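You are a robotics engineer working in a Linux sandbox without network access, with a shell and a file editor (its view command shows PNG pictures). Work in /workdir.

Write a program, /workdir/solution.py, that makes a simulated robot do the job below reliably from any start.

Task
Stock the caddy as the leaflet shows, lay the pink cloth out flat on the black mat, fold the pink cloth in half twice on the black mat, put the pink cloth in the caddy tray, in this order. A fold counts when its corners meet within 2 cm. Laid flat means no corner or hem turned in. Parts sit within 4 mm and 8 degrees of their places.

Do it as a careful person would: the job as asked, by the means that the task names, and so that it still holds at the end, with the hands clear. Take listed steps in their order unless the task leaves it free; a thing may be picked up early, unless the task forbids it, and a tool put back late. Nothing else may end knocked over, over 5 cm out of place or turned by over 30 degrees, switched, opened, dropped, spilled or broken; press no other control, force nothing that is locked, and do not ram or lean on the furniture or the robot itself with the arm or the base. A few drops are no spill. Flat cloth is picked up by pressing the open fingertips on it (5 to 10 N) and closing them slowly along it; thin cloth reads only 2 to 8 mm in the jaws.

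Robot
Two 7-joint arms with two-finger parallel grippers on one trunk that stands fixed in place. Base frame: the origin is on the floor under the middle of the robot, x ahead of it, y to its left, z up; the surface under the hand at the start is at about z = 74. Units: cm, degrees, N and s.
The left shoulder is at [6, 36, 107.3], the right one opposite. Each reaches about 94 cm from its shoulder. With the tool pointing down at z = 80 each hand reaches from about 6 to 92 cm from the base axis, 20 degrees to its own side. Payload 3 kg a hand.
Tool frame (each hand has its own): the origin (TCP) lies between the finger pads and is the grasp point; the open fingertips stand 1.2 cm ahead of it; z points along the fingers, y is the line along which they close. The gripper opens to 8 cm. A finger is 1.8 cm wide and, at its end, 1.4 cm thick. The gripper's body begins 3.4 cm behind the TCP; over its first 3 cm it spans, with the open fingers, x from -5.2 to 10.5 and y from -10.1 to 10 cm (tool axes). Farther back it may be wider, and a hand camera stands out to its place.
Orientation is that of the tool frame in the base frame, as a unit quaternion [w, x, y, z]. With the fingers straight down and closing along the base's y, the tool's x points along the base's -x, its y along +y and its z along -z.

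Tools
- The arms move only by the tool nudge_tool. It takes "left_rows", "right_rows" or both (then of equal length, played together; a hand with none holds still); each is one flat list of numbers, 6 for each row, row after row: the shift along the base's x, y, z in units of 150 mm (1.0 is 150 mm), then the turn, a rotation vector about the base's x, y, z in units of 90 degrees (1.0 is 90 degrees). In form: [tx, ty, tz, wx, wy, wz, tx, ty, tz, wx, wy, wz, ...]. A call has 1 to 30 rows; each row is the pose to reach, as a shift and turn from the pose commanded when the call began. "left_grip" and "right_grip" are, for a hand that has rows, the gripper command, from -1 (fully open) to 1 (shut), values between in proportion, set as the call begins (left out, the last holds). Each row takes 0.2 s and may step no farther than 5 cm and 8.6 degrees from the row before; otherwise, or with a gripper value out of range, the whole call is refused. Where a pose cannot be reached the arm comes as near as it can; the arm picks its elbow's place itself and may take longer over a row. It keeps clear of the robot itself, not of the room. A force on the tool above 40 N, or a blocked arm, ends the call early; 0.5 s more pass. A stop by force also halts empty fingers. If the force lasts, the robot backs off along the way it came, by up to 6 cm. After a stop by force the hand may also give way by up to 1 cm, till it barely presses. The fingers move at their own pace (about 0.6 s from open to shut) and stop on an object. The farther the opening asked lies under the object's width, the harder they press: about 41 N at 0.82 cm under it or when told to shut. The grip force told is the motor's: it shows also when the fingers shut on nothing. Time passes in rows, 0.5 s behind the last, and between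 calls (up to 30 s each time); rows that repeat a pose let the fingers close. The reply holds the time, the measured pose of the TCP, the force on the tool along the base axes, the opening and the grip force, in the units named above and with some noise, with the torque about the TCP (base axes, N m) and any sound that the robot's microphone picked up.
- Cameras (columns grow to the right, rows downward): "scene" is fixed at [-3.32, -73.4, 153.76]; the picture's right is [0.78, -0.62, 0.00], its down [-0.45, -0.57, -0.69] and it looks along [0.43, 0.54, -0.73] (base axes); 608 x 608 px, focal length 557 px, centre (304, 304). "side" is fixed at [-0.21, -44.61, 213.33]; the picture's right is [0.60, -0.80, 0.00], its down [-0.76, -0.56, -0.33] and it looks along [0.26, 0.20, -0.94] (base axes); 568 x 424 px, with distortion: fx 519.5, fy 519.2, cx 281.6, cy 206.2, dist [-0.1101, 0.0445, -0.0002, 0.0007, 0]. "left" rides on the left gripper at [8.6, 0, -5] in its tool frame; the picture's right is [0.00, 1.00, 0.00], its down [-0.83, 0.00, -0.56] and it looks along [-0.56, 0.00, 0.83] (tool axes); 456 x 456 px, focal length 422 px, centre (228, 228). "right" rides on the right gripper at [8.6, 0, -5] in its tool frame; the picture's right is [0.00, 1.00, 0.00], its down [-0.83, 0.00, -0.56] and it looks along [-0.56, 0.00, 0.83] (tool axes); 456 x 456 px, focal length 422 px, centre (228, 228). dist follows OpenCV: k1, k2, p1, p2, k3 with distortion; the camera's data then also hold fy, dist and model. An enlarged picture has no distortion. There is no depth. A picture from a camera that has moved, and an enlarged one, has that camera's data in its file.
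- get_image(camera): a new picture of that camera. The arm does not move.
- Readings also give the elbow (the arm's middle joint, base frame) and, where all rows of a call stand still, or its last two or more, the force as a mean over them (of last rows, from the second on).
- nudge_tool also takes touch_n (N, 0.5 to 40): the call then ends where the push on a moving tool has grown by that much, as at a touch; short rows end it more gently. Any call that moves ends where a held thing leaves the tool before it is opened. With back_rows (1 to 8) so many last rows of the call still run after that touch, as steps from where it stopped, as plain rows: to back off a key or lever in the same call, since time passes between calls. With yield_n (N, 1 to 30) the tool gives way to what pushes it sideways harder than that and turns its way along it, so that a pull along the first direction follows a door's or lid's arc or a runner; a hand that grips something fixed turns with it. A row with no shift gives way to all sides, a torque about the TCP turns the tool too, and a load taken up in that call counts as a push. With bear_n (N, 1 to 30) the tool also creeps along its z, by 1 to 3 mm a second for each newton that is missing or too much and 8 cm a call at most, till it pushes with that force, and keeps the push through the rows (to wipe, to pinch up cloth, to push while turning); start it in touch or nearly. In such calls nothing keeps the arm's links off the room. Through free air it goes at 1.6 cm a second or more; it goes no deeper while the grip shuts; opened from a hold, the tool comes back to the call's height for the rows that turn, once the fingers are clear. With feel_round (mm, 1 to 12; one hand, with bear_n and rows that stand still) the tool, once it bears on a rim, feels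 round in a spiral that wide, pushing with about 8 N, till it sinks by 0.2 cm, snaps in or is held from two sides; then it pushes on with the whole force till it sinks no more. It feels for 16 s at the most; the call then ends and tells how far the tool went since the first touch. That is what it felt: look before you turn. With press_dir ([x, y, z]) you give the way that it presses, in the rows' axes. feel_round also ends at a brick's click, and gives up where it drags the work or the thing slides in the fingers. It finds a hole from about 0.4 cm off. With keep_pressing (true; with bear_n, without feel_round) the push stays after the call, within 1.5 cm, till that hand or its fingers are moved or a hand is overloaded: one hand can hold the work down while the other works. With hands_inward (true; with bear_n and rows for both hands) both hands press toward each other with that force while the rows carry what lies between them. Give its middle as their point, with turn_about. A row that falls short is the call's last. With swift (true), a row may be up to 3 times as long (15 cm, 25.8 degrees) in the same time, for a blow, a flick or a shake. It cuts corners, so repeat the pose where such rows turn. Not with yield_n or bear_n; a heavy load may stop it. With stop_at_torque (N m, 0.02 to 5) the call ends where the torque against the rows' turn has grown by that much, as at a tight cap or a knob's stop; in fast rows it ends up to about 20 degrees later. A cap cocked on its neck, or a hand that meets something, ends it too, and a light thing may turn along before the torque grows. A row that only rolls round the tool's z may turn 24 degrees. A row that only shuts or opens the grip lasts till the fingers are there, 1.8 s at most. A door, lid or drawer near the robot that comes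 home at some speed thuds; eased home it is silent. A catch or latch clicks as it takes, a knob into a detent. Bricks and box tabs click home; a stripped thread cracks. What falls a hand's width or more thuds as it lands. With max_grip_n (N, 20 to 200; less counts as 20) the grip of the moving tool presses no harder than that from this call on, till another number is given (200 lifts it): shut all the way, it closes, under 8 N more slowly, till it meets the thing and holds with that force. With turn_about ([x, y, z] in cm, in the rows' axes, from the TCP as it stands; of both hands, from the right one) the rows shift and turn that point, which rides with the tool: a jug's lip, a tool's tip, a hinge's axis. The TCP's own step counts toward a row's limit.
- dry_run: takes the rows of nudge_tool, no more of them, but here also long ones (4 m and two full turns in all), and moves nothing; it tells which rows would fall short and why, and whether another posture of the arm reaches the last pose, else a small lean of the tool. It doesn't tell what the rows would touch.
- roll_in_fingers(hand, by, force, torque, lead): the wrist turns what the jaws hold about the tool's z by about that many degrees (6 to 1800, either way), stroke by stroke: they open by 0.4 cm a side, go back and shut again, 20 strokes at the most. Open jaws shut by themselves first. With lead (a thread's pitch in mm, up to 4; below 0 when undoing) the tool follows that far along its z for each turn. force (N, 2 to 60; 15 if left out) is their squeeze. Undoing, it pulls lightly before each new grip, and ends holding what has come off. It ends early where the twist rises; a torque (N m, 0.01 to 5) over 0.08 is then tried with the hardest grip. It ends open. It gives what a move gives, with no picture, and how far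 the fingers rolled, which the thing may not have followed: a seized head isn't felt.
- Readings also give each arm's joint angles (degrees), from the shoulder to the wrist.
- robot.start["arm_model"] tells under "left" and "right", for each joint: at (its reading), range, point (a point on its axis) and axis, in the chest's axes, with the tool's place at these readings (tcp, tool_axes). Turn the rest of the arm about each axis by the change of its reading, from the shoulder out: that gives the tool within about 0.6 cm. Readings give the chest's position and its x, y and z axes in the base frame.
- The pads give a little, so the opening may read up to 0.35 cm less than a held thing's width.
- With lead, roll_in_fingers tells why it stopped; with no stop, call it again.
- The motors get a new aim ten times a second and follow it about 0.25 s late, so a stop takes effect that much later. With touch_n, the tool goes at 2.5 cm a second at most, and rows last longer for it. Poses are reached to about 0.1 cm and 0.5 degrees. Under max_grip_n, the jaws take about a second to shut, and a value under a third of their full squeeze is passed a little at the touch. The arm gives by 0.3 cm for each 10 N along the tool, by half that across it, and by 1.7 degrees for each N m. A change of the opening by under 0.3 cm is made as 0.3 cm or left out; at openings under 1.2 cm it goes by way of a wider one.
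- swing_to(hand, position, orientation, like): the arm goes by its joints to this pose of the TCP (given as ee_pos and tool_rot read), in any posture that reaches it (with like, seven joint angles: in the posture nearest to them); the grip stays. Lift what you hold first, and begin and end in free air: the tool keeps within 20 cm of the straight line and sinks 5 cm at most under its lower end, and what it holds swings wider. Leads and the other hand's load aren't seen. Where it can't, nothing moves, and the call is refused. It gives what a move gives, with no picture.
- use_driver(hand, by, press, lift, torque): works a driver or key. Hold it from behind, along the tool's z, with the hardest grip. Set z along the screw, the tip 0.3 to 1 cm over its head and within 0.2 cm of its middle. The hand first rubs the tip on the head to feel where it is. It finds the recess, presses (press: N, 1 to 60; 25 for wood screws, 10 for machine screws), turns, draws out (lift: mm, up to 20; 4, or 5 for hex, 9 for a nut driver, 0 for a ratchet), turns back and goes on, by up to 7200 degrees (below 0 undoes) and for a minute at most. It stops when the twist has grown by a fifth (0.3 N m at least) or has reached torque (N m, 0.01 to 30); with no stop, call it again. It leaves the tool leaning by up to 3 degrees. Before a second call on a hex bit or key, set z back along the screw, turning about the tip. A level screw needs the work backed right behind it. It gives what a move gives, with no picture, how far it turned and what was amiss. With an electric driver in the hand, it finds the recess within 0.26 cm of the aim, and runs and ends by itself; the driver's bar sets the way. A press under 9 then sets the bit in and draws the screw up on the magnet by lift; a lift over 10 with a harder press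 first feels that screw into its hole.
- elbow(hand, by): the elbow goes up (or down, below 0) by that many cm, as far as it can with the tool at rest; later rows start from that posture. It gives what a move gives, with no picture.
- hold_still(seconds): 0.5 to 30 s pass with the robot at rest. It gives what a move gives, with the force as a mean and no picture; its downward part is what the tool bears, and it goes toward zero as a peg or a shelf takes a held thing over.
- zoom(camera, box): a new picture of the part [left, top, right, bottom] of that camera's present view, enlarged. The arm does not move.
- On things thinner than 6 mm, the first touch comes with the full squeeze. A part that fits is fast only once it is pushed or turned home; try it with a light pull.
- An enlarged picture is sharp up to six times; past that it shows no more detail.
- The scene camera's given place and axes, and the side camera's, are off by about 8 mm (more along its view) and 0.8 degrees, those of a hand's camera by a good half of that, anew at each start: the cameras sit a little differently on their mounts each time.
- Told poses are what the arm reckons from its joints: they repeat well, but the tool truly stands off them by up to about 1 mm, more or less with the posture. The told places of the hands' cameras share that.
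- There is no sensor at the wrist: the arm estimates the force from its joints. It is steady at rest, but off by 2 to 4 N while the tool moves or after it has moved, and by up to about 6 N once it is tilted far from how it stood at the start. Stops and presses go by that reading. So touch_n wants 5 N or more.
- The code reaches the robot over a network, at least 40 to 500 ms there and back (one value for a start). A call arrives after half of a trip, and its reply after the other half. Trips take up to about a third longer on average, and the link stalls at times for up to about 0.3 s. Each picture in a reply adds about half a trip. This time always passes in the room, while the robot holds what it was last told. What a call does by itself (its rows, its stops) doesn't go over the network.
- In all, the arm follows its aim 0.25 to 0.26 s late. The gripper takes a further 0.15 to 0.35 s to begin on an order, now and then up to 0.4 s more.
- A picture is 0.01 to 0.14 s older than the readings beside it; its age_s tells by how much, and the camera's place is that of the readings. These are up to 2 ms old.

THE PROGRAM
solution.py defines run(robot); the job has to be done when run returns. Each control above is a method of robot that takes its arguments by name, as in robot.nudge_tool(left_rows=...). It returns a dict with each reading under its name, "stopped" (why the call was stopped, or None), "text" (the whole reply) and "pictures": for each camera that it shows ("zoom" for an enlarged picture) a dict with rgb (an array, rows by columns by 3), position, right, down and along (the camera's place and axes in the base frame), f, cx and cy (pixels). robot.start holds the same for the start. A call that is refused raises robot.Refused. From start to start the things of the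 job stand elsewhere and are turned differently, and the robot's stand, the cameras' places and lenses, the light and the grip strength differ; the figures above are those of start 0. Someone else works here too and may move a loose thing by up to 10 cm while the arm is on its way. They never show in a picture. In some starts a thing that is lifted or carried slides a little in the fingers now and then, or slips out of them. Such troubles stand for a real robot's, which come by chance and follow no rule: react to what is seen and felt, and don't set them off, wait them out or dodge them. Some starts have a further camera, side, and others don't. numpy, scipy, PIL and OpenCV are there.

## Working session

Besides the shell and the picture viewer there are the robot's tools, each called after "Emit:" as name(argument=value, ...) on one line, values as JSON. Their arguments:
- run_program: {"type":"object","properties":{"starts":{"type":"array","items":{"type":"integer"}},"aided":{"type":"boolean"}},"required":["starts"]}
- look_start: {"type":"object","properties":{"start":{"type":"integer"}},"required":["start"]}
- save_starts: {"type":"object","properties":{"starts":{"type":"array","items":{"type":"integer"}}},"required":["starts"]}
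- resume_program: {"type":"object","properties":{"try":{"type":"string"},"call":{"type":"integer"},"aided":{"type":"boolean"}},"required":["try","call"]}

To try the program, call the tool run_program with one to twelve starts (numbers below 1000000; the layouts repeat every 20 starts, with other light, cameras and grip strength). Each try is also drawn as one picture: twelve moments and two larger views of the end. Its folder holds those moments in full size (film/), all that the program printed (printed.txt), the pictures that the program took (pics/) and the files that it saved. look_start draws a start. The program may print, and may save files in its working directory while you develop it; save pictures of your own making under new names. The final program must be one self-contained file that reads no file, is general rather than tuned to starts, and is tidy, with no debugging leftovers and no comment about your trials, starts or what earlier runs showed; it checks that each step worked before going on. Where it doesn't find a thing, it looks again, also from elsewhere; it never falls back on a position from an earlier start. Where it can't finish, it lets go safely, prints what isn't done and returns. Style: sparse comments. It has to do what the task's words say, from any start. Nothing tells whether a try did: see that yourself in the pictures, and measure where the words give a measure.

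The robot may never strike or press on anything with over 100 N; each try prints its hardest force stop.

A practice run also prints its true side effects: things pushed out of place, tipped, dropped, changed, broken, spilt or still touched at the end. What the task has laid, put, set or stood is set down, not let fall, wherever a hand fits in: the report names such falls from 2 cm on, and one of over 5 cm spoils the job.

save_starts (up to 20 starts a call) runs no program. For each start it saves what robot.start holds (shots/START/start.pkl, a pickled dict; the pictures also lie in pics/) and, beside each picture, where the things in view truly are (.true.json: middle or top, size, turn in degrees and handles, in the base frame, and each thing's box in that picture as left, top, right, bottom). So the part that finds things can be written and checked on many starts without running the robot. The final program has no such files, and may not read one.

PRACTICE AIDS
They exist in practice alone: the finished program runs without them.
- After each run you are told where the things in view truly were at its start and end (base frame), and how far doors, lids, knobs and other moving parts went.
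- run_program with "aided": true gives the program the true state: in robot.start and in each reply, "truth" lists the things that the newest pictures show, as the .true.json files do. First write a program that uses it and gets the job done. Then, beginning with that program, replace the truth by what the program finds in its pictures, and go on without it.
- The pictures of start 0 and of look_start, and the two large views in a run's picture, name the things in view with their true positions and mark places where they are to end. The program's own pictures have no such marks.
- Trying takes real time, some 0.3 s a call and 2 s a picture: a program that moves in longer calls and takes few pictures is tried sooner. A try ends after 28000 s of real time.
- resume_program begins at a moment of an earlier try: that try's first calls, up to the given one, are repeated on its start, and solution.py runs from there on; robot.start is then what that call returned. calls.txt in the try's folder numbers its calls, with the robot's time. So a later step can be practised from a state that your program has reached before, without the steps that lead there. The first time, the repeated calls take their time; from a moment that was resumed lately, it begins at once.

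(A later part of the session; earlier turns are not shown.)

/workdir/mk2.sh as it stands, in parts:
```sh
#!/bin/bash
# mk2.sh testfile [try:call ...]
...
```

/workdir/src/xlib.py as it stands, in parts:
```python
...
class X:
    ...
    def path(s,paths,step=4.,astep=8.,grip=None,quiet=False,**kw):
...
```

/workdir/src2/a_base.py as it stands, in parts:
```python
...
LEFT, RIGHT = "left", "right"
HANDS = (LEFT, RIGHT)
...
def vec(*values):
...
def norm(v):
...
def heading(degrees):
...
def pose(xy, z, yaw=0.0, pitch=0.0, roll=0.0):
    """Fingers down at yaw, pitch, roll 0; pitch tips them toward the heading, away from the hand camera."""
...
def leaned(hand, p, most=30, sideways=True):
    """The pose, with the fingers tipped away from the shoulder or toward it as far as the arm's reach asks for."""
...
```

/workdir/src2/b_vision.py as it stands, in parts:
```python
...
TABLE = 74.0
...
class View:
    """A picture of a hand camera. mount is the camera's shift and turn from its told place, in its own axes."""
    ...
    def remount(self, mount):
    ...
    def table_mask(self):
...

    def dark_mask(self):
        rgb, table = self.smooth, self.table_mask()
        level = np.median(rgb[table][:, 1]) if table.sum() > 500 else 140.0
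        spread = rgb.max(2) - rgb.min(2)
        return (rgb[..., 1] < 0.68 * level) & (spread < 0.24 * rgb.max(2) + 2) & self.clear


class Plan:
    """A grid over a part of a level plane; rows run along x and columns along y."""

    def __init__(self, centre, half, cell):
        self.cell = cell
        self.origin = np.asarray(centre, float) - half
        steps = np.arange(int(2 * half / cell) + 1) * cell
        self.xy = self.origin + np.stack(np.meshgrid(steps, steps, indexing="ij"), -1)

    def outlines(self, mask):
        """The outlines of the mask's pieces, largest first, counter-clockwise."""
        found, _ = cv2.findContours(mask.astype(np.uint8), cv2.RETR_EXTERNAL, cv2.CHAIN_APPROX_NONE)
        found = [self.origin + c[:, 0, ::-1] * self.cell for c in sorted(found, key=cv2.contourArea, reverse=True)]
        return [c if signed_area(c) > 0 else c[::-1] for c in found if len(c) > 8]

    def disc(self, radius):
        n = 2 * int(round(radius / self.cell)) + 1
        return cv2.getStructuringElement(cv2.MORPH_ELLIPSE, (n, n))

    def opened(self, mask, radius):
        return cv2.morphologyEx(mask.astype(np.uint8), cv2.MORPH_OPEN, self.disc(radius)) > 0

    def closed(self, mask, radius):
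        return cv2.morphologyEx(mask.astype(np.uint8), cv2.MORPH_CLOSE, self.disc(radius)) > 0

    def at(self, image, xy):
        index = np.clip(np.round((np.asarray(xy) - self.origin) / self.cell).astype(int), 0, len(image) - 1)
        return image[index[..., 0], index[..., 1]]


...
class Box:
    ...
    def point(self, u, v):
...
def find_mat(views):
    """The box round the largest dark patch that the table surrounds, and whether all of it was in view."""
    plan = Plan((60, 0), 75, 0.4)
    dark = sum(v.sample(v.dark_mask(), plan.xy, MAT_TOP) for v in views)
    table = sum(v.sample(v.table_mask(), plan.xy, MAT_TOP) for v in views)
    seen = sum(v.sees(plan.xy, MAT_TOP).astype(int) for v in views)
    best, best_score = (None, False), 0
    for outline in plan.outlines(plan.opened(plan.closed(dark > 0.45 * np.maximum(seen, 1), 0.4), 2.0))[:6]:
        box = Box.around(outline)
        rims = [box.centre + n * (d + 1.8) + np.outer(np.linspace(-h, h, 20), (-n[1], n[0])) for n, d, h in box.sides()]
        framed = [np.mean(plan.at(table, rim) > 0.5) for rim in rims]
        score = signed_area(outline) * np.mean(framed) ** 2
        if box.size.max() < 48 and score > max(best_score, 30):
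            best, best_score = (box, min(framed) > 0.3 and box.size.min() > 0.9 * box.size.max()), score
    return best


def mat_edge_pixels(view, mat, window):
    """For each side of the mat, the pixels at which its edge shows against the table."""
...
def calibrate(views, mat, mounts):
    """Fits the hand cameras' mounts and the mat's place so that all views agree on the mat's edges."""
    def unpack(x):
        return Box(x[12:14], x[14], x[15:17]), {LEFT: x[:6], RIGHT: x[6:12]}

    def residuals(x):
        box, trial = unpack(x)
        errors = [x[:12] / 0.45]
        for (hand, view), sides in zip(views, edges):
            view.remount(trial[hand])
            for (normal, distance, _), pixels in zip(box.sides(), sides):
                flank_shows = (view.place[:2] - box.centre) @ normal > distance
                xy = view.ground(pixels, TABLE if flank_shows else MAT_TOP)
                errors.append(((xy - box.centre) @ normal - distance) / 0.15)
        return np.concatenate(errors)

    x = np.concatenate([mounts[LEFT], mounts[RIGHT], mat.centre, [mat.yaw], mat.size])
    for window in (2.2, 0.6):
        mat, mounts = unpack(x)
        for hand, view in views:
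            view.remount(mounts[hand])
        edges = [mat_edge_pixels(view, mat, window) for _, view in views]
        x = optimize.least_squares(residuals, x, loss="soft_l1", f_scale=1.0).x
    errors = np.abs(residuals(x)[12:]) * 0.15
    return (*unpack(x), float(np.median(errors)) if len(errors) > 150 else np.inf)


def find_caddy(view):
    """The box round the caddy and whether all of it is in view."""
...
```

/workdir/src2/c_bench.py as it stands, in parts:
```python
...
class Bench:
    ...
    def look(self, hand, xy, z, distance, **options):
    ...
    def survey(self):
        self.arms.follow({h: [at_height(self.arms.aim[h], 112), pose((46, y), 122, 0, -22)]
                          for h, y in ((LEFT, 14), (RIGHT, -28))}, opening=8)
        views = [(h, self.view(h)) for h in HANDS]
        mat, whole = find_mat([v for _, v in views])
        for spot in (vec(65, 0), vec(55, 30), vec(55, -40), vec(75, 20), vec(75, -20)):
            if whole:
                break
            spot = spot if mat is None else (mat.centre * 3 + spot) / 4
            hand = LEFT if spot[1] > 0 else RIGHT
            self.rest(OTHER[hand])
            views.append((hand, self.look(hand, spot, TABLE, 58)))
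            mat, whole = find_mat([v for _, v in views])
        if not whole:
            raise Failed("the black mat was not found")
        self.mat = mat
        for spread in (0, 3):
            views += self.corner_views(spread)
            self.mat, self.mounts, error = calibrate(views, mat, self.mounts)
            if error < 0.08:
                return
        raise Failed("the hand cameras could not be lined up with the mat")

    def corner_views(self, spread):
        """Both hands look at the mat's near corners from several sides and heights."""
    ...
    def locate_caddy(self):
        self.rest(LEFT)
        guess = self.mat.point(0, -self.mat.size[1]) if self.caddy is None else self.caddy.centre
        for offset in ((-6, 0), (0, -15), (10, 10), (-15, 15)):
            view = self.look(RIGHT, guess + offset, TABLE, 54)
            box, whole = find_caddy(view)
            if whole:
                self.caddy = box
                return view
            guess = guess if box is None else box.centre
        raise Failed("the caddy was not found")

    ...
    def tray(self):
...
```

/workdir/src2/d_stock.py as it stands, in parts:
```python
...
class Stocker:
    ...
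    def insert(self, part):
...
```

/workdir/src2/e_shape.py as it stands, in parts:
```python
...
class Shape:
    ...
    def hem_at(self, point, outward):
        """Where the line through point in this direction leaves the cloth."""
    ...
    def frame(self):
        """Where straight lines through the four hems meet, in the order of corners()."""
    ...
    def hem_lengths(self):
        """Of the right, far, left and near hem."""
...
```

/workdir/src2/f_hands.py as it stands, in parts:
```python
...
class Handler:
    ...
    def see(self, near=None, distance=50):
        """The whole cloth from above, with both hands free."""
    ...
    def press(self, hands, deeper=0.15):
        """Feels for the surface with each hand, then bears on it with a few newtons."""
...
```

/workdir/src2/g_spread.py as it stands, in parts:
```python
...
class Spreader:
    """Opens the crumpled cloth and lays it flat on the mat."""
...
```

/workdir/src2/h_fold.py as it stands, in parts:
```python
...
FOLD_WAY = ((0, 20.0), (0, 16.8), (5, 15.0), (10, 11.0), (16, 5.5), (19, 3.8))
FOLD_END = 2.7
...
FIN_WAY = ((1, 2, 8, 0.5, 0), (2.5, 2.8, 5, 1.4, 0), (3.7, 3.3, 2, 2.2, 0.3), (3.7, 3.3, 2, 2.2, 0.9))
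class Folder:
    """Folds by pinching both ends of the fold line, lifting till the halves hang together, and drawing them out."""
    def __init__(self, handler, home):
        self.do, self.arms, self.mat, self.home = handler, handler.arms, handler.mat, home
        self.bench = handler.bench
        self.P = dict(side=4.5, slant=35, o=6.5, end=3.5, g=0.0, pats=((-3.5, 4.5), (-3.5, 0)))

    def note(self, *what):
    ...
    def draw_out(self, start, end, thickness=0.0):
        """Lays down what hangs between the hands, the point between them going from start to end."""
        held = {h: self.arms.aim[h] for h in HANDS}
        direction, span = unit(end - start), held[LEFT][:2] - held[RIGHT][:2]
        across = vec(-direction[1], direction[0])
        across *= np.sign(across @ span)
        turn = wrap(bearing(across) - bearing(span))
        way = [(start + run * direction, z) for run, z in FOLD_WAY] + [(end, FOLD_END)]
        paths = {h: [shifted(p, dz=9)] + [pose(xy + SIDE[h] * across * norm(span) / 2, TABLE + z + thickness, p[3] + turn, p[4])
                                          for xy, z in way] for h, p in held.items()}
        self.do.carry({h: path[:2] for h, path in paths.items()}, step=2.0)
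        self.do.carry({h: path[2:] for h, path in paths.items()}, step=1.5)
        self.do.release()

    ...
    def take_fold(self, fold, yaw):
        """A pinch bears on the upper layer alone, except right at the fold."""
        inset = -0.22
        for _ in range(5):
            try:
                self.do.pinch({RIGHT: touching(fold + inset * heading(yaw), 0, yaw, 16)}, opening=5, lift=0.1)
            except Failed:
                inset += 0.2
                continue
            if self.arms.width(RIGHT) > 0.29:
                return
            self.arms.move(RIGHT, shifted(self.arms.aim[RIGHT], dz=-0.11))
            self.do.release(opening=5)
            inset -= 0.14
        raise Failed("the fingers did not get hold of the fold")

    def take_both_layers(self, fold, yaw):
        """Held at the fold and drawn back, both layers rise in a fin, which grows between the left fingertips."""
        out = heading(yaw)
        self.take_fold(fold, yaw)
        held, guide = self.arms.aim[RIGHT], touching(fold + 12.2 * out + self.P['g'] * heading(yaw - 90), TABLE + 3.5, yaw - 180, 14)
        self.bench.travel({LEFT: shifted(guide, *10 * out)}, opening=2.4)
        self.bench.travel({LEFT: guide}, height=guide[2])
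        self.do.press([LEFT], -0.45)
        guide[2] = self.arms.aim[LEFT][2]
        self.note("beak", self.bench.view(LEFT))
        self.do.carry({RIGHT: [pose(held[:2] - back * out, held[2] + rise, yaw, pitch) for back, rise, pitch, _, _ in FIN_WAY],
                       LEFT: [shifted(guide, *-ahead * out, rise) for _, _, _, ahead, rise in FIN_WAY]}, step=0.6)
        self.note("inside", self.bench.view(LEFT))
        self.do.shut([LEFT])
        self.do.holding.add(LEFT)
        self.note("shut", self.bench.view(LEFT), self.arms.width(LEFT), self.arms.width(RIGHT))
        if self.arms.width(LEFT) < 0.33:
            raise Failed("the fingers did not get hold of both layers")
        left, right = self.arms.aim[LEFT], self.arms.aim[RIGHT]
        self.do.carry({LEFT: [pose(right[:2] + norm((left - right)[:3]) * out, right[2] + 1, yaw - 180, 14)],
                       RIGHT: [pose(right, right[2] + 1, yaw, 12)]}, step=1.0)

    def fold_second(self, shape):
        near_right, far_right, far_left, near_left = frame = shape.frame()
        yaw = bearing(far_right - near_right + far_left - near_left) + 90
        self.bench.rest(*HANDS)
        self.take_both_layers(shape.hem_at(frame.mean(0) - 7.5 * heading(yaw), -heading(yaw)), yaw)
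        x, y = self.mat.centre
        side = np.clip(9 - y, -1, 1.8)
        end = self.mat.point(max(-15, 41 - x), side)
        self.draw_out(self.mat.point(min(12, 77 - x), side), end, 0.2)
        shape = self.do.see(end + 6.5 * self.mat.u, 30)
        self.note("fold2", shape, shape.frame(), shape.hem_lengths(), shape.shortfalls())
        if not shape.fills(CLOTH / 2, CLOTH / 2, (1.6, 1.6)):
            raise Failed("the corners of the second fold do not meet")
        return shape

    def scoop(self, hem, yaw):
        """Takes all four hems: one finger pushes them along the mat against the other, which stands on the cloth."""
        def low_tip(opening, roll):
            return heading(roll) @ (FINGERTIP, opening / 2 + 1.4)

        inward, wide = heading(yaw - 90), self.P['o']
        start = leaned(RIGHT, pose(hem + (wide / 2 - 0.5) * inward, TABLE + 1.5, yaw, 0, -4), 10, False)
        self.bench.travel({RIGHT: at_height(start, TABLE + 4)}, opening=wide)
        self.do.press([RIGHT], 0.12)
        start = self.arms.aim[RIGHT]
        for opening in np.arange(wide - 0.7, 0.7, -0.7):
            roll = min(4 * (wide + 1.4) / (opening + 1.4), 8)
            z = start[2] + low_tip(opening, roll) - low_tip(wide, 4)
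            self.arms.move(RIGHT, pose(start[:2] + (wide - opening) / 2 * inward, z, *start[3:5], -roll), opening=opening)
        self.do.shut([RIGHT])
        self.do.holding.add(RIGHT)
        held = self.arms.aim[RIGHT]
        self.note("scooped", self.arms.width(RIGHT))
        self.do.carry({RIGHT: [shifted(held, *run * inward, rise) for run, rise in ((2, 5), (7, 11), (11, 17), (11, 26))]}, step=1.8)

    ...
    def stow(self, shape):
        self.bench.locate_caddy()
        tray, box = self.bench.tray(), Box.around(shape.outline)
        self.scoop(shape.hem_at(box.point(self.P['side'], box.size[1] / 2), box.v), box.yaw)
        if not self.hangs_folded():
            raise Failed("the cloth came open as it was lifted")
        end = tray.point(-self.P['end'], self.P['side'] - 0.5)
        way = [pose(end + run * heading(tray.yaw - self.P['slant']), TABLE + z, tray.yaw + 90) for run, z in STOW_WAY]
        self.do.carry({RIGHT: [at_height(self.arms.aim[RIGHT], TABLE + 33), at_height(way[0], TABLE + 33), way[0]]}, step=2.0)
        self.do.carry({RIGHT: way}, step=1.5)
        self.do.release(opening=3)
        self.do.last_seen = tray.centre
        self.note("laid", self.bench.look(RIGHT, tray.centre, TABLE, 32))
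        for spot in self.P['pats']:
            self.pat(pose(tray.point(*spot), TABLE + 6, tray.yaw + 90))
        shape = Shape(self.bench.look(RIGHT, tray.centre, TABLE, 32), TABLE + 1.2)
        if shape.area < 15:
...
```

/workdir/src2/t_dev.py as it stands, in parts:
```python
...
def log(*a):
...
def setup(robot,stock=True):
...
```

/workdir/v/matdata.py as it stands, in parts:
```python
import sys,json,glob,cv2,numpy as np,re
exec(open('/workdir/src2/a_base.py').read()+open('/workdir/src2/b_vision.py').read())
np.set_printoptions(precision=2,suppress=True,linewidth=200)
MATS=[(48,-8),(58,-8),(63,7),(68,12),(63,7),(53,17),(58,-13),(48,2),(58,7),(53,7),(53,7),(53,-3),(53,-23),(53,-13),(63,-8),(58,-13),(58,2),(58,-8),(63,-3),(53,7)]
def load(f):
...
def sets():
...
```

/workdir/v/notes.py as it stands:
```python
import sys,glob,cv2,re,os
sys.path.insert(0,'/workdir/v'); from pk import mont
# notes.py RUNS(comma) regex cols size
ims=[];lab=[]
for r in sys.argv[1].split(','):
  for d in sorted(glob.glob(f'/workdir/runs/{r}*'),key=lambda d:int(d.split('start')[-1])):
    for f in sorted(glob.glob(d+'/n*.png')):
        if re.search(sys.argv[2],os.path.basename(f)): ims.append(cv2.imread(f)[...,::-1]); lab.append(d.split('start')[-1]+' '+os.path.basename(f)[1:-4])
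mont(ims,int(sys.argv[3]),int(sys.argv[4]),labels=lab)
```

```bash
cd /workdir; python3 - <<'E'
p='src2/b_vision.py'; s=open(p).read()
old=s[s.index("    def dark_mask"):s.index("class Plan")]
new='''    def dark_mask(self):
        """What is dark and grey; a shadow on the table keeps the table's tint."""
        red, green, _ = cv2.split(self.smooth)
        table, tint = self.table_mask(), (green - red) / (green + red + 1)
        if table.sum() < 500:
            return np.zeros_like(table)
        lit = table & (green > 0.7 * np.percentile(green[table], 97))
        grey = (np.ptp(self.smooth, axis=2) < 0.24 * self.hsv[..., 2] + 2) & (tint < np.median(tint[lit]) - 0.06)
        return grey & (green < 0.68 * np.median(green[lit])) & self.clear


'''
s=s.replace(old,new)
s=s.replace("plan.opened(plan.closed(dark > 0.45 * np.maximum(seen, 1), 0.4), 2.0)","plan.opened(dark > 0.45 * np.maximum(seen, 1), 2.0)")
s=s.replace('''    return (*unpack(x), float(np.median(errors)) if len(errors) > 150 else np.inf)''','''    sound = min(sum(map(len, side)) for side in zip(*edges)) > 20 and abs(x[15] - x[16]) < 1
    return (*unpack(x), float(np.median(errors)) if sound else np.inf)''')
open(p,'w').write(s)
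p='src2/c_bench.py'; s=open(p).read()
s=s.replace('''        self.mat = mat
        for spread in (0, 3):
            views += self.corner_views(spread)
            self.mat, self.mounts, error = calibrate(views, mat, self.mounts)
            if error < 0.08:
                return
''','''        for spread in (0, 3, 6):
            self.mat = mat
            views += self.corner_views(spread)
            self.mat, mounts, error = calibrate(views, mat, self.mounts)
            if error < 0.08:
                self.mounts = mounts
                return
            mat = find_mat([v for _, v in views])[0] or mat
''')
s=s.replace('''        for offset in ((-6, 0), (0, -15), (10, 10), (-15, 15)):
            view = self.look(RIGHT, guess + offset, TABLE, 54)
            box, whole = find_caddy(view)
            if whole:
                self.caddy = box
                return view
            guess = guess if box is None else box.centre
''','''        for offset in ((0, 0), (0, -15), (10, 10), (-15, 15)):
            spot = guess + offset
            for back in (6, 3, 0):
                view = self.look(RIGHT, spot - (back, 0), TABLE, 54)
                box, whole = find_caddy(view)
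                if whole:
                    self.caddy = box
                    return view
                if box is None:
                    break
                spot = box.centre
''')
open(p,'w').write(s)
E
cat > v/mattest.py <<'E'
import sys; sys.path.insert(0,'/workdir/v')
from matdata import *
from multiprocessing import Pool
def one(a):
    s,d,fs=a
    views=[(f.split('_')[-1][:-4],View(load(f),np.zeros(6))) for f in fs]
    c=vec(*MATS[s%20])+[0.2,0]
    mat,whole=find_mat([v for _,v in views[:2]])
    m,mo,e=calibrate(views,mat,{h:np.zeros(6) for h in HANDS})
    for h,v in views: v.remount(mo[h])
    n=[sum(map(len,side)) for side in zip(*[mat_edge_pixels(v,m,0.6) for _,v in views])]
    m2,w2=find_mat([v for _,v in views])
    return f'{s} {mat.centre-c} {mat.size} {whole} -> {m.centre-c} {m.size} {m.yaw:.2f} {e:.3f} {n} all {m2.centre-c} {m2.size}'
with Pool(4) as P: print('\n'.join(P.map(one,list(sets()))))
E
nproc; python3 v/mattest.py
```

```text
2
132 [-0.6  0.4] [35.2 35.2] True -> [-0.09 -0.01] [35.87 35.91] 0.25 0.023 [43, 247, 257, 220] all [-0.2  0. ] [35.2 35.2]
131 [-0.6 -0.4] [36. 36.] True -> [-0.09  0.08] [35.85 35.99] 0.04 0.015 [38, 205, 236, 206] all [0.  0.2] [35.6 35.6]
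130 [0.2 0. ] [36.  35.2] True -> [-0.02 -0.07] [35.87 35.87] -0.08 0.016 [38, 208, 239, 244] all [0. 0.] [35.6 35.2]
129 [-0.8  0.2] [35.6 35.6] True -> [-0.08 -0.02] [35.93 35.97] 0.08 0.027 [39, 209, 232, 245] all [0. 0.] [35.6 35.2]
128 [ 0.  -0.4] [35.2 35.2] True -> [-0.04  0.04] [35.96 36.02] -0.14 0.032 [39, 212, 231, 234] all [0. 0.] [35.2 35.2]
126 [-0.37 -0.12] [36.1 34.3] True -> [-0.09 -0.07] [35.9  35.78] 0.01 0.019 [38, 201, 254, 210] all [-0. -0.] [35.2 35.2]
125 [-0.2  0.2] [34.4 34.8] True -> [-0.04 -0.01] [35.85 35.87] 0.00 0.024 [43, 215, 227, 247] all [-0.2 -0. ] [35.2 35.2]
124 [-0.2 -0.4] [35.2 35.2] True -> [-0.06 -0.06] [35.85 35.88] -0.26 0.018 [38, 204, 214, 225] all [-0.2  0. ] [35.2 35.2]
123 [-0.4 -0.2] [35.2 35.2] True -> [-0.06  0.07] [35.96 36.04] -0.07 0.028 [45, 216, 248, 232] all [-0. -0.] [35.2 35.6]
121 [ 0.6 -0.2] [36.4 35.2] True -> [ 0.04 -0.06] [35.9  35.83] -0.24 0.026 [39, 207, 258, 216] all [-0. -0.] [35.2 35.6]
120 [-0.   0.2] [36.8 35.2] True -> [0.01 0.01] [35.92 35.88] -0.16 0.031 [72, 203, 262, 218] all [0. 0.] [35.2 35.6]
118 [-0.4  0.2] [35.6 35.6] True -> [-0.06  0.06] [35.93 36.1 ] -0.14 0.011 [39, 184, 265, 213] all [0.  0.2] [35.6 35.6]
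113 [0. 0.] [35.6 36. ] True -> [-0.08 -0.15] [35.8  35.94] -0.53 0.037 [39, 215, 259, 216] all [ 0.  -0.2] [35.6 35.6]
112 [-0.2 -0.2] [36.  35.6] True -> [-0.06  0.06] [36.09 36.1 ] -0.03 0.031 [40, 254, 261, 214] all [-0.2  0.2] [35.2 35.6]
111 [0.4 0.4] [35.6 36. ] True -> [0.01 0.05] [35.9  36.11] -0.21 0.027 [41, 216, 269, 217] all [-0.2  0.2] [35.2 35.6]
107 [-0.2  0.2] [36.4 36.8] True -> [-0.11 -0.03] [35.91 35.9 ] 0.10 0.021 [64, 201, 247, 232] all [ 0. -0.] [35.2 35.6]
106 [-0.4  0.2] [35.2 35.6] True -> [ 0.03 -0.05] [35.85 35.83] -0.18 0.025 [44, 207, 261, 221] all [-0. -0.] [35.2 35.2]
102 [-0.6  0.4] [35.2 36. ] True -> [-0.06  0.08] [36.  36.1] 0.12 0.021 [43, 216, 251, 238] all [0.  0.2] [35.6 35.6]
101 [-0.8 -0.4] [35.2 34.8] True -> [-0.03 -0.08] [35.89 35.95] 0.04 0.028 [39, 211, 263, 214] all [-0.  -0.2] [35.2 35.2]
100 [-0.6 -0. ] [35.6 35.6] True -> [-0.11 -0.  ] [35.83 35.92] 0.16 0.026 [67, 202, 254, 209] all [-0.2 -0. ] [35.6 35.6]
6 [-0.6 -0. ] [35.6 36. ] True -> [-0.12  0.06] [35.87 36.19] 0.07 0.012 [38, 190, 246, 210] all [-0.2  0.2] [35.6 35.6]
5 [-0.4 -0.2] [35.6 36.4] True -> [-0.17  0.04] [35.89 35.95] 0.13 0.033 [40, 208, 239, 245] all [-0.2 -0. ] [35.2 35.2]
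3 [-0.2 -0.2] [35.6 36. ] True -> [ 0.05 -0.02] [36.02 36.11] -0.04 0.034 [42, 218, 252, 228] all [ 0.2 -0. ] [35.6 35.6]
2 [1.2 0.4] [36.4 36. ] True -> [-0.06  0.08] [35.96 36.08] 0.12 0.024 [42, 209, 237, 240] all [0.  0.2] [35.6 35.6]
18 [-0.4  0. ] [35.6 34.4] True -> [-0.11  0.02] [35.88 36.01] 0.16 0.008 [40, 180, 266, 214] all [-0.2  0. ] [35.2 35.2]
16 [-0.  -0.8] [36.  35.6] True -> [ 0.02 -0.08] [35.89 35.89] -0.24 0.020 [39, 208, 246, 226] all [ 0. -0.] [35.2 35.6]
14 [ 0.4 -0.4] [35.6 34.8] True -> [ 0.02 -0.12] [35.87 35.79] -0.13 0.030 [38, 198, 266, 206] all [0. 0.] [35.6 35.6]
13 [-0.4  0.2] [34.8 36.4] True -> [-0.13  0.04] [35.9  35.95] 0.18 0.029 [41, 212, 262, 216] all [-0.2  0. ] [35.2 35.2]
12 [-0.6  0. ] [35.2 35.2] True -> [-0.03 -0.08] [35.91 35.9 ] -0.10 0.011 [45, 254, 257, 216] all [0. 0.] [35.6 35.2]
11 [-0.2  0.4] [35.2 36. ] True -> [-0.08 -0.07] [35.73 35.8 ] -0.15 0.038 [45, 218, 253, 213] all [-0.2 -0. ] [35.2 35.2]
1 [-0.4  0. ] [35.2 35.6] True -> [-0.07  0.06] [35.91 36.05] -0.05 0.016 [43, 215, 268, 217] all [0. 0.] [35.2 35.6]
0 [-0.2 -0. ] [35.6 35.6] True -> [-0.12 -0.01] [35.95 36.16] -0.13 0.019 [75, 214, 268, 219] all [-0.2 -0. ] [35.6 35.6]
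9 [-0.8  0. ] [34.8 36. ] True -> [-0.09  0.01] [35.99 36.07] -0.12 0.031 [44, 218, 244, 249] all [0. 0.] [35.6 35.2]
4 [-0.2 -0.6] [36.  35.6] True -> [-0.05 -0.08] [35.84 35.86] -0.10 0.011 [38, 204, 238, 235] all [-0.2  0. ] [35.2 35.2]
10 [ 0.4 -0.4] [36.4 36.8] True -> [ 0.04 -0.01] [35.89 35.93] -0.15 0.011 [41, 204, 222, 248] all [0. 0.] [35.6 35.2]
8 [-0.73  0.04] [35.77 36.2 ] True -> [-0.1  -0.03] [35.98 36.02] -0.01 0.028 [39, 205, 231, 229] all [-0.2 -0.2] [35.6 35.6]
```

```bash
cd /workdir; sed -i 's/for side in zip(\*edges)) > 20 and/for side in zip(*edges)) > 10 and/' src2/b_vision.py; for d in runs/102_start*; do echo $d; awk '/ fold1 /{f=1} f&&/pinch/{print} / beak /{f=0}' $d/log.txt | cut -c1-120; done; rm -f v/m.png; python3 v/notes.py 102 'fold1|beak' 6 320
```

```text
runs/102_start120
   ! 251.4 stopped in row 1 (right hand): the force on the tool passed its limit at 40 ['pinch', 'pinch', 'shut', 'set_o
   pinch {'right': ([46.2, -13.6, 75.8, 90.2, 16.0, 0.0], 0.37)}
runs/102_start121
   pinch {'right': ([56.2, -13.5, 75.7, 89.3, 16.0, 0.0], 0.4)}
runs/102_start122
   pinch {'right': ([61.2, 1.7, 75.7, 90.5, 16.0, 0.0], 0.2)}
   pinch {'right': ([61.2, 1.6, 75.7, 90.5, 16.0, 0.0], 0.35)}
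runs/102_start123
   pinch {'right': ([65.9, 6.8, 75.8, 90.3, 16.0, 0.0], 0.37)}
runs/102_start124
runs/102_start125
   pinch {'right': ([51.1, 11.3, 75.7, 89.9, 16.0, 0.0], 0.32)}
runs/102_start126
   pinch {'right': ([56.0, -18.8, 75.7, 90.3, 16.0, 0.0], 0.39)}
runs/102_start128
runs/102_start129
   ! 283.9 stopped in row 7 (right hand): the force on the tool passed its limit at 40 ['pinch', 'pinch', 'press', 'move
   pinch {'right': ([51.1, 1.1, 75.7, 90.2, 16.0, 0.0], 0.17)}
   pinch {'right': ([51.1, 1.0, 75.7, 90.2, 16.0, 0.0], 0.4)}
runs/102_start130
   pinch {'right': ([51.2, 1.5, 75.8, 89.8, 16.0, 0.0], 0.38)}
runs/102_start131
   pinch {'right': ([51.2, -8.6, 75.6, 90.4, 16.0, 0.0], 0.36)}
runs/102_start132
   pinch {'right': ([51.2, -28.6, 75.8, 90.4, 16.0, 0.0], 0.35)}
```

View /workdir/v/m.png

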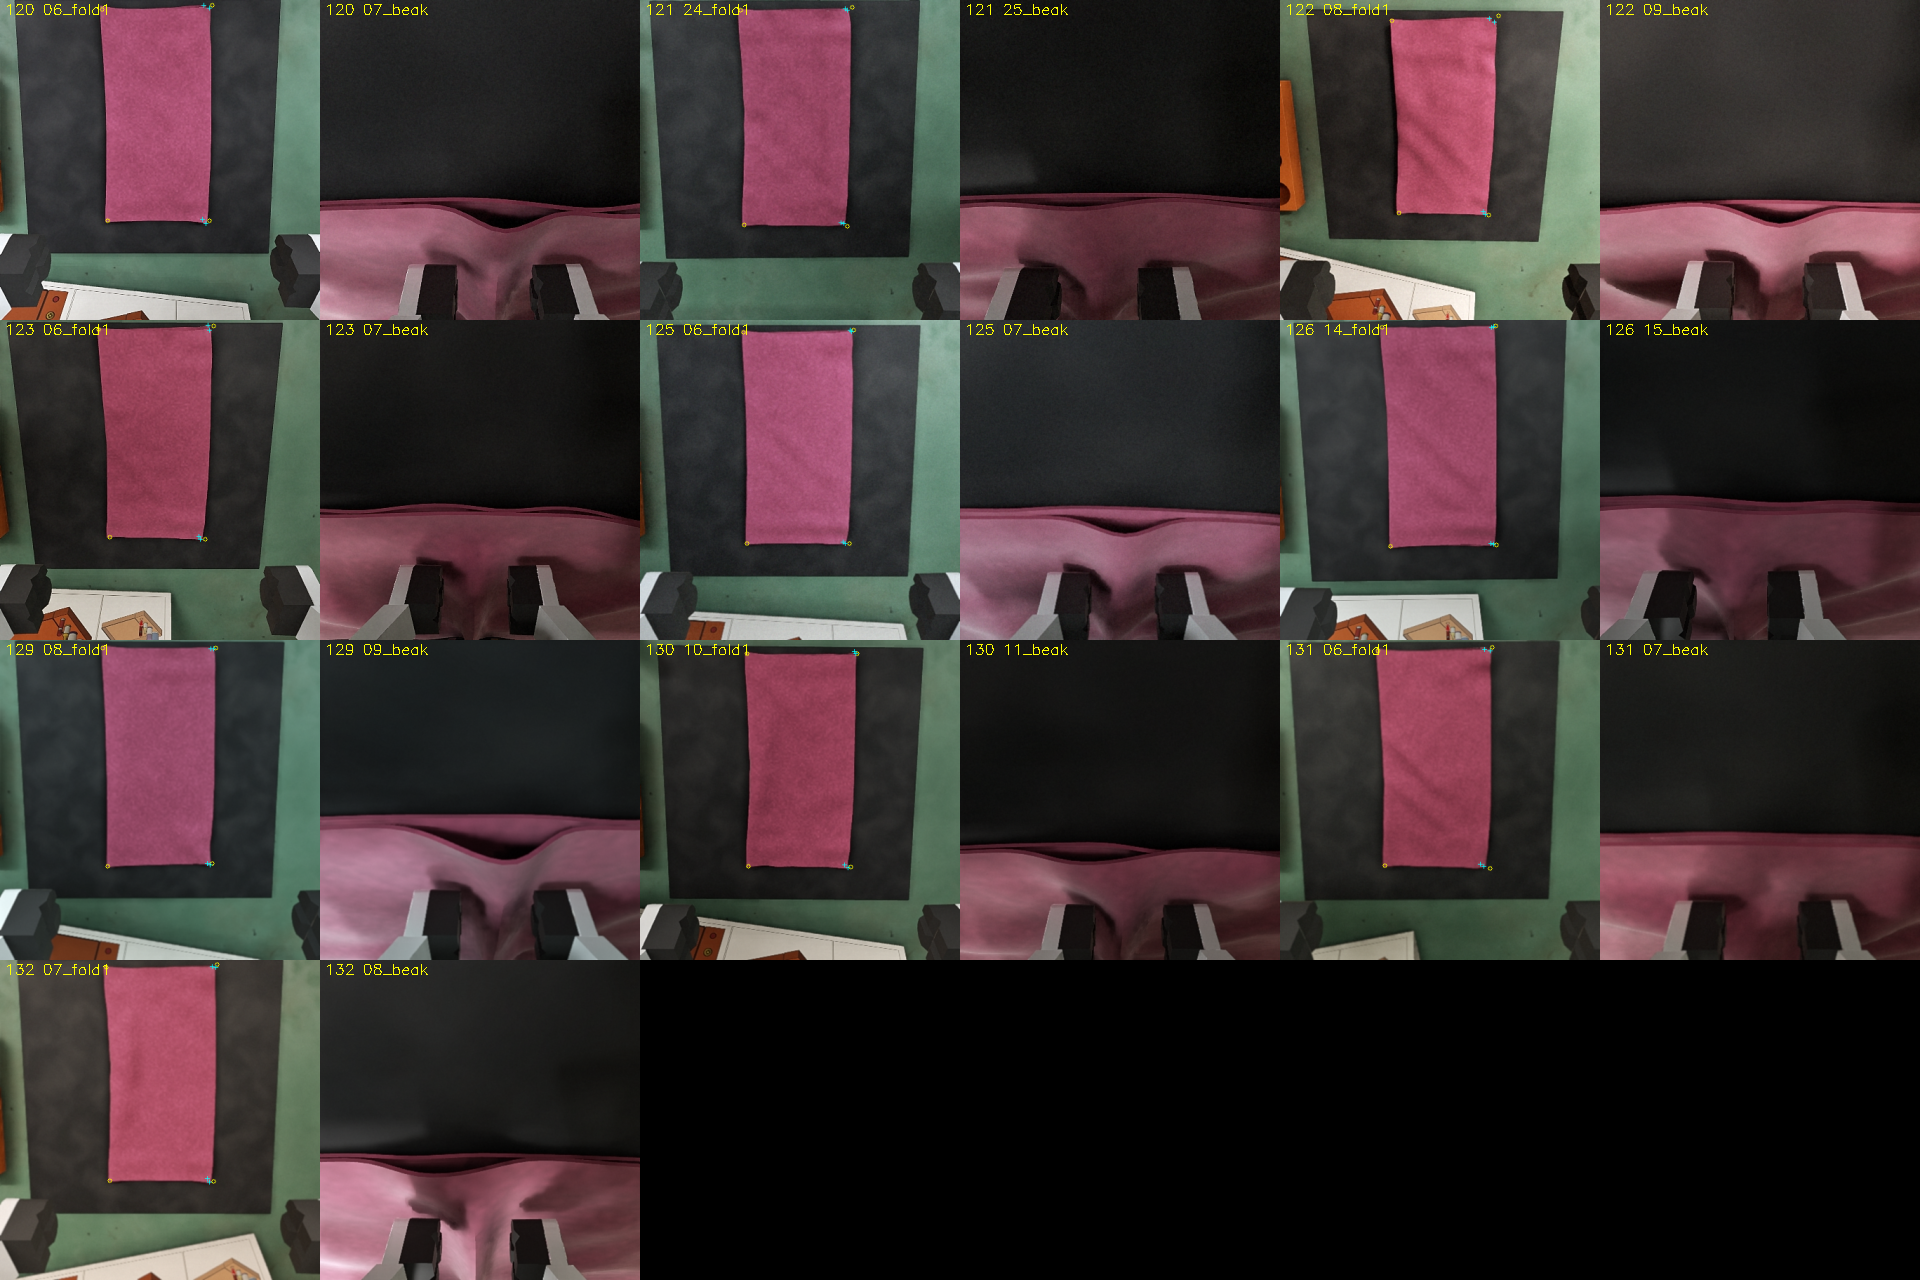

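```bash
cd /workdir; cat x.sh xs.sh src2/t_x_fold.py src2/t_x_stow.py; grep -h " fold1 " runs/102_start{120,122,123,130,131}/log.txt | cut -c1-30
```

```text
#!/bin/bash
# x.sh try:call 'python dict update'
cd /workdir; cp src2/t_x.py /tmp/x.py; echo "P.update($2); log('P',dict($2))" >> /tmp/x.py; ./mk2.sh /tmp/x.py $1
#!/bin/bash
cd /workdir; n=${1:-1}; rs=$(ls runs | tail -$n); for r in $rs; do echo "== $r"; grep -E "^P |HANG|LAID|FAILED|!|^z|pinch|shut|fold1" runs/$r/log.txt | cut -c1-200; done; rm -f v/m.png; python3 v/notes.py $(echo $rs | tr ' ' ',') "${2:-inside|down|shut|level|hang|side}" ${3:-6} ${4:-300}; date
def lay2(H,R,middle,direction,way):
    A=H.arms; held={h:A.aim[h] for h in HANDS}
    across=vec(-direction[1],direction[0]); span=held[LEFT][:2]-held[RIGHT][:2]; across*=np.sign(across@span); turn=wrap(bearing(across)-bearing(span))
    H.carry({h:[shifted(p,dz=9)] for h,p in held.items()},step=2)
    for part in (way[:1],way[1:]):
        g={h:[pose(middle+SIDE[h]*across*norm(span)/2+s*direction,TABLE+z,p[3]+turn,p[4],np.sign(heading(p[3]+90)@-direction)*roll) for s,z,roll in part] for h,p in held.items()}
        H.carry(g,step=1.5)
        if len(part)==1:
            q=np.array(R.T['pink cloth']['own_corners']); log('HANG len',(A.aim[LEFT][2]-q[:,2])[ORDER],'v',(q[:,1]-A.aim[LEFT][1])[ORDER],'u',(q[:,0]-A.aim[LEFT][0])[ORDER],A.width(LEFT),A.width(RIGHT))
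            R.note('hang',H.bench.view(LEFT))
ORDER=[1,0,3,2]
def run(robot):
    try:
        R,B,H=setup(robot,False); A=B.arms; u,v=B.mat.u,B.mat.v
        S=Spreader(H); F=Folder(H,S.home); F.note=R.note
        sh=H.see(B.mat.point(0,2),42); R.note('fold1',sh)
        a,b,c,d=fr=sh.frame(); yaw=bearing(b-a+c-d)+90; out=heading(yaw)
        fold=sh.hem_at(fr.mean(0)-7.5*out,-out)+P['bias']*u
        B.rest(LEFT)
        H.pinch({RIGHT:touching(fold+P['inset']*out+P['rb']*u,0,yaw,P['pitch'])},opening=P['ro'],lift=0.1)
        g=A.aim[RIGHT]
        B.travel({LEFT:pose(fold+17.5*out,TABLE+3.5,yaw-180,6)},opening=P['lo'])
        H.carry({RIGHT:[pose(g,g[2]+P['dz'],yaw+P['ry'],P['tip'])]},step=1.0)
        hem=F.lower_hem(fold+13.5*out,out)
        o=touching(hem+0.7*out,TABLE+2.6,yaw-180,P['lp']) if P['lp'] else pose(hem+1.6*out,TABLE+2.6,yaw-180)
        A.move(LEFT,o); H.press([LEFT],-0.6); o[2]=A.aim[LEFT][2]-0.25; A.move(LEFT,o)
        A.move(LEFT,shifted(o,*(-0.7-P['overlap'])*out),step=0.4); R.note('inside',B.view(LEFT))
        H.press([LEFT]); log('z',A.aim[LEFT][2]+0.15-o[2]+0.35)
        if P['down']: H.carry({RIGHT:[pose(g,g[2]+P['down'][0],yaw,P['down'][1])]},step=1.0); R.note('down',B.view(LEFT))
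        H.shut([LEFT]); H.holding.add(LEFT); R.note('shut',B.view(LEFT),A.width(LEFT),A.width(RIGHT))
        H.carry({LEFT:[shifted(A.aim[LEFT],dz=2)],RIGHT:[pose(g,g[2]+2,yaw,P['end'])]},step=1)
        R.note('level',B.view(LEFT))
        lay2(H,R,B.mat.point(-3,1.8),-u,P['way'])
        H.release(); q=np.array(R.T['pink cloth']['own_corners']); log('LAID',(q-q.mean(0))[ORDER].T,R.cloth()[3])
        B.rest(RIGHT)
        p=pose(B.mat.point(-3,18),TABLE+9,-90,15); B.travel({LEFT:p},exact=False,opening=8); R.note('side',B.view(LEFT))
    except Failed as e: print('FAILED',e); log('FAILED',e)
P=dict(bias=0,rb=0,ry=0,inset=0.1,pitch=16,ro=5,lo=4.5,dz=2,tip=22,lp=0,overlap=0.8,down=None,end=10,
 way=((-15,20.2,0),(-15,17,0),(-10,15.2,0),(-5,11.2,0),(1,5.7,0),(5,3.7,0),(6.5,2.9,0)))
def rel(R,tag):
    q=np.array(R.T['pink cloth']['own_corners']); log(tag,(q-np.median(q,0)).T,R.cloth()[1:])
def run(robot):
    try:
        R,B,H=setup(robot,False); A=B.arms; F=Folder(H,None); F.P.update(P)
        sh=H.see(B.mat.point(-4,2),30); rel(R,'LAID0')
        F.note=lambda t,*w: (rel(R,'z '+t),R.note(t,*w))
        F.stow(sh)
    except Failed as e: print('FAILED',e); log('FAILED',e); rel(R,'LAID')
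P={}
[109] 228 fold1 area 0.497 [[ 
[152] 318 fold1 area 0.501 [[4
[106] 246 fold1 area 0.502 [[5
[174] 442 fold1 area 0.496 [[3
[113] 262 fold1 area 0.506 [[3
```

```bash
cd /workdir; python3 - <<'E'
p='src2/h_fold.py'; s=open(p).read()
s=s.replace("g=0.0, pats=((-3.5, 4.5), (-3.5, 0)))","g=0.0, pats=((3.5, 4.5), (3.5, 0)), way=FIN_WAY, lo=2.4, hover=0.45, inset=-0.22, ro=5)")
s=s.replace("inset = -0.22","inset = self.P['inset']").replace("opening=5, lift=0.1)","opening=self.P['ro'], lift=0.1)")
s=s.replace("opening=2.4)","opening=self.P['lo'])").replace("self.do.press([LEFT], -0.45)","self.do.press([LEFT], -self.P['hover'])")
s=s.replace("_, _ in FIN_WAY]","_, _ in self.P['way']]").replace("rise in FIN_WAY]","rise in self.P['way']]")
s=s.replace("way = [(start + run * direction, z) for run, z in FOLD_WAY] + [(end, FOLD_END)]","way = [(start + run * direction, z) for run, z in FOLD_WAY if run < norm(end - start) - 0.5] + [(end, FOLD_END)]")
s=s.replace('''        end = self.mat.point(max(-15, 41 - x), side)
        self.draw_out(self.mat.point(min(12, 77 - x), side), end, 0.2)
        shape = self.do.see(end + 6.5 * self.mat.u, 30)
''','''        end = self.mat.point(min(9, 74 - x), side)
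        self.draw_out(self.mat.point(max(-15, 39 - x), side), end, 0.2)
        shape = self.do.see(end - 6.5 * self.mat.u, 30)
''')
s=s.replace('''        inward, wide = heading(yaw - 90), self.P['o']
        start = leaned(RIGHT, pose(hem + (wide / 2 - 0.5) * inward, TABLE + 1.5, yaw, 0, -4), 10, False)''','''        inward, wide = heading(yaw + 90), self.P['o']
        start = leaned(RIGHT, pose(hem + (wide / 2 - 0.5) * inward, TABLE + 1.5, yaw, 0, 4), 10, False)''')
s=s.replace("z, *start[3:5], -roll), opening=opening)","z, *start[3:5], roll), opening=opening)")
s=s.replace("self.scoop(shape.hem_at(box.point(self.P['side'], box.size[1] / 2), box.v), box.yaw)","self.scoop(shape.hem_at(box.point(-self.P['side'], box.size[1] / 2), box.v), box.yaw + 180)")
s=s.replace("end = tray.point(-self.P['end'], self.P['side'] - 0.5)","end = tray.point(self.P['end'], self.P['side'] - 0.5)")
s=s.replace("heading(tray.yaw - self.P['slant'])","heading(tray.yaw + 180 + self.P['slant'])")
open(p,'w').write(s)
E
cat > src2/t_x.py <<'E'
def run(robot):
    try:
        R,B,H=setup(robot,False); A=B.arms
        S=Spreader(H); F=Folder(H,S.home); F.note=R.note; F.P.update(P)
        q=np.array(R.T['pink cloth']['own_corners']) if 'pink cloth' in R.T else None
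        sh=H.see(S.home,42); R.note('fold1',sh,sh.frame(),sh.hem_lengths())
        sh=F.fold_second(sh)
        if P.get('stow'): F.stow(sh)
    except Failed as e: print('FAILED',e); log('FAILED',e)
P={}
E
cat > v/f2.py <<'E'
import sys,glob,re,numpy as np
np.set_printoptions(precision=1,suppress=True,linewidth=200,sign=' ')
# per-layer offsets: order L3 L4 L1 L2 (L4,L1 upper layer of fold 1)
for r in sys.argv[1].split(','):
 for d in sorted(glob.glob(f'/workdir/runs/{r}*'),key=lambda d:int(d.split('start')[-1])):
    L=[]; var=''
    for l in open(d+'/log.txt'):
        if l[:2]=='P ' or l[:3]=='VAR': var=l.strip()[2:150]
        m=re.match(r'\[(\d+)\] \d+ (\w+) (.*?) ?\| \((\[\[.*?\]\]), ([\d.]+)',l)
        if m: L.append((m[2],np.array(eval(m[4])),m[1],m[3]))
        elif l.startswith('FAILED'): L.append(('F',l.strip()[:70],0,0))
    name=d.split('/')[-1]; s=int(name.split('start')[-1])
    for k,(t,q,n,a) in enumerate(L):
        if t!='fold1': continue
        if k: 
            flat=L[k-1][1]; c=flat[:,:2].mean(0); order=[int(np.argmax((flat[:,:2]-c)@w)) for w in ([-1,-1],[-1,1],[1,1],[1,-1])]; fz=flat[order,2]-74.4
        else:
            order={120:[0,1,2,3],121:[2,3,0,1],122:[2,3,0,1],123:[0,3,2,1],125:[0,3,2,1],126:[0,3,2,1],129:[0,1,2,3],130:[0,1,2,3],131:[0,3,2,1],132:[0,1,2,3]}.get(s)
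            if order is None:
                o=np.argsort(q[:,0]); ne,fa=o[:2],o[2:]; ne=ne[np.argsort(q[ne,2]+0.3*q[ne,1])]; order=[ne[0],ne[1],*([i for i in fa if (i-ne[1])%2]+[i for i in fa if (i-ne[0])%2])]
            fz=''
        q0=q[order]; o=f'{name} {var} {fz}\n   '
        for t,q,n,a in L[k:]:
            if t=='F': o+=' '+q; break
            if t not in('fold1','beak','inside','shut','fold2','scooped','hang','laid','tray','side'): break
            q=q[order]; D=np.linalg.norm(q[:,None]-q,axis=2).max(); D2=np.linalg.norm(q[:,None,:2]-q[:,:2],axis=2).max()
            if t=='fold1': o+=f'[{n}] skew {q[0,0]-q[1,0]:4.1f} {q[2,0]-q[3,0]:4.1f}'
            if t=='shut': o+=f' | shut {q[0,0]-q[1,0]:4.1f} {q[2,0]-q[3,0]:4.1f} trav {q[0,0]-q0[0,0]:.1f} {q0[3,0]-q[3,0]:.1f} w{a}'
            if t in('fold2','tray'): o+=('\n   ' if t=='tray' else ' |')+f' {t}[{n}] x{q[:,0]-np.median(q[:,0])} y{q[:,1]-np.median(q[:,1])} z{q[:,2]-q[:,2].min()} = {D:.1f} ({D2:.1f})'
        print(o)
E
cat > xs.sh <<'E'
#!/bin/bash
cd /workdir; n=${1:-1}; rs=$(ls runs | tail -$n); L=$(echo $rs | tr ' ' ','); python3 v/f2.py $L; for r in $rs; do grep -E "  !" runs/$r/log.txt | cut -c1-200; done; rm -f v/m.png; python3 v/notes.py $L "${2:-beak|inside|shut|fold2}" ${3:-4} ${4:-300}; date
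E
./x.sh 102_start123:106 "dict(stow=1,way=((1,2,8,0.5,0),(2.5,2.8,5,1.4,0),(3.7,3.3,2,2.2,0.3),(6,4.2,0,4,0.9),(6,4.2,0,4,1.5)))"
```

```text
(no output)
```

Emit:
resume_program(try="102_start123", call=106, aided=true)

```text
start 123: the program ran to its end; ended at 415 s after 81 calls; force stops 0; side effects: none; picture: runs/103_start123/film.png
truly, at the start (base frame, cm): spray bottle middle [52.5, -43.5, 79.7], turned -147.0 degrees; glue stick middle [48.6, -15.5, 78.6], turned 16.0 degrees; oil dropper middle [53.5, -19.9, 78.4], turned -100.0 degrees; tube of nozzle needles middle [57.2, -13.7, 78.3], turned -99.0 degrees; pink cloth middle [67.2, 41.3, 76.0], its own corners [[57.6, 41.5, 74.4], [68.0, 41.2, 74.1], [75.9, 51.1, 74.2], [61.8, 36.9, 74.1]], 21% lying open; black mat top [68.2, 12.0, 74.3], turned -90.0 degrees; caddy tray top [69.7, -24.5, 74.7], turned -90.0 degrees; cleaning caddy middle [69.7, -21.8, 75.6], turned -90.0 degrees
truly, at the end (base frame, cm): spray bottle middle [52.5, -43.5, 79.7], turned -147.0 degrees; glue stick middle [48.6, -15.5, 78.6], turned 16.0 degrees; oil dropper middle [53.5, -19.9, 78.4], turned -100.0 degrees; tube of nozzle needles middle [57.2, -13.7, 78.3], turned -99.0 degrees; pink cloth middle [69.8, -23.6, 75.2], its own corners [[78.3, -18.4, 75.1], [78.1, -18.9, 74.8], [78.4, -19.5, 74.8], [78.1, -18.6, 75.3]], 26% lying open; black mat top [68.2, 12.0, 74.3], turned -90.0 degrees; caddy tray top [69.7, -24.5, 74.7], turned -90.0 degrees; cleaning caddy middle [69.7, -21.8, 75.6], turned -90.0 degrees; leaflet middle [99.3, -5.6, 87.3], turned -92.0 degrees; test cube middle [107.1, -36.7, 75.5], turned -81.0 degrees
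```

```bash
cd /workdir; ./xs.sh 1 . 5 380
```

```text
103_start123 {'stow': 1, 'way': ((1, 2, 8, 0.5, 0), (2.5, 2.8, 5, 1.4, 0), (3.7, 3.3, 2, 2.2, 0.3), (6, 4.2, 0, 4, 0.9), (6, 4.2, 0, 4, 1.5))} 
   [4] skew -0.6  0.4 | shut -0.5  0.3 trav 3.5 3.2 w0.42 0.42 | fold2[41] x[-0.5 -0.   0.9  0.1] y[-0.1  0.1  0.1 -0.5] z[ 0.4  0.5  0.   0. ] = 1.5 (1.4)
    tray[81] x[ 0.1 -0.1  0.2 -0.1] y[ 0.4  0.1 -0.8 -0.1] z[ 0.3  0.5  0.   0. ] = 1.1 (1.1)
   ! limit 348.7 right [28.0, 76.0, 32.0, 48.0, -47.0, 61.0, -116.0] [65.0, 17.0, 76.0, 176.0, -10.0, 4.0]
   ! limit 367.0 right [6.0, 36.0, 41.0, 85.0, -38.0, 70.0, -121.0] [64.0, 3.0, 102.0, 176.0, -10.0, 8.0]
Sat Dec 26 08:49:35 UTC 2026
```

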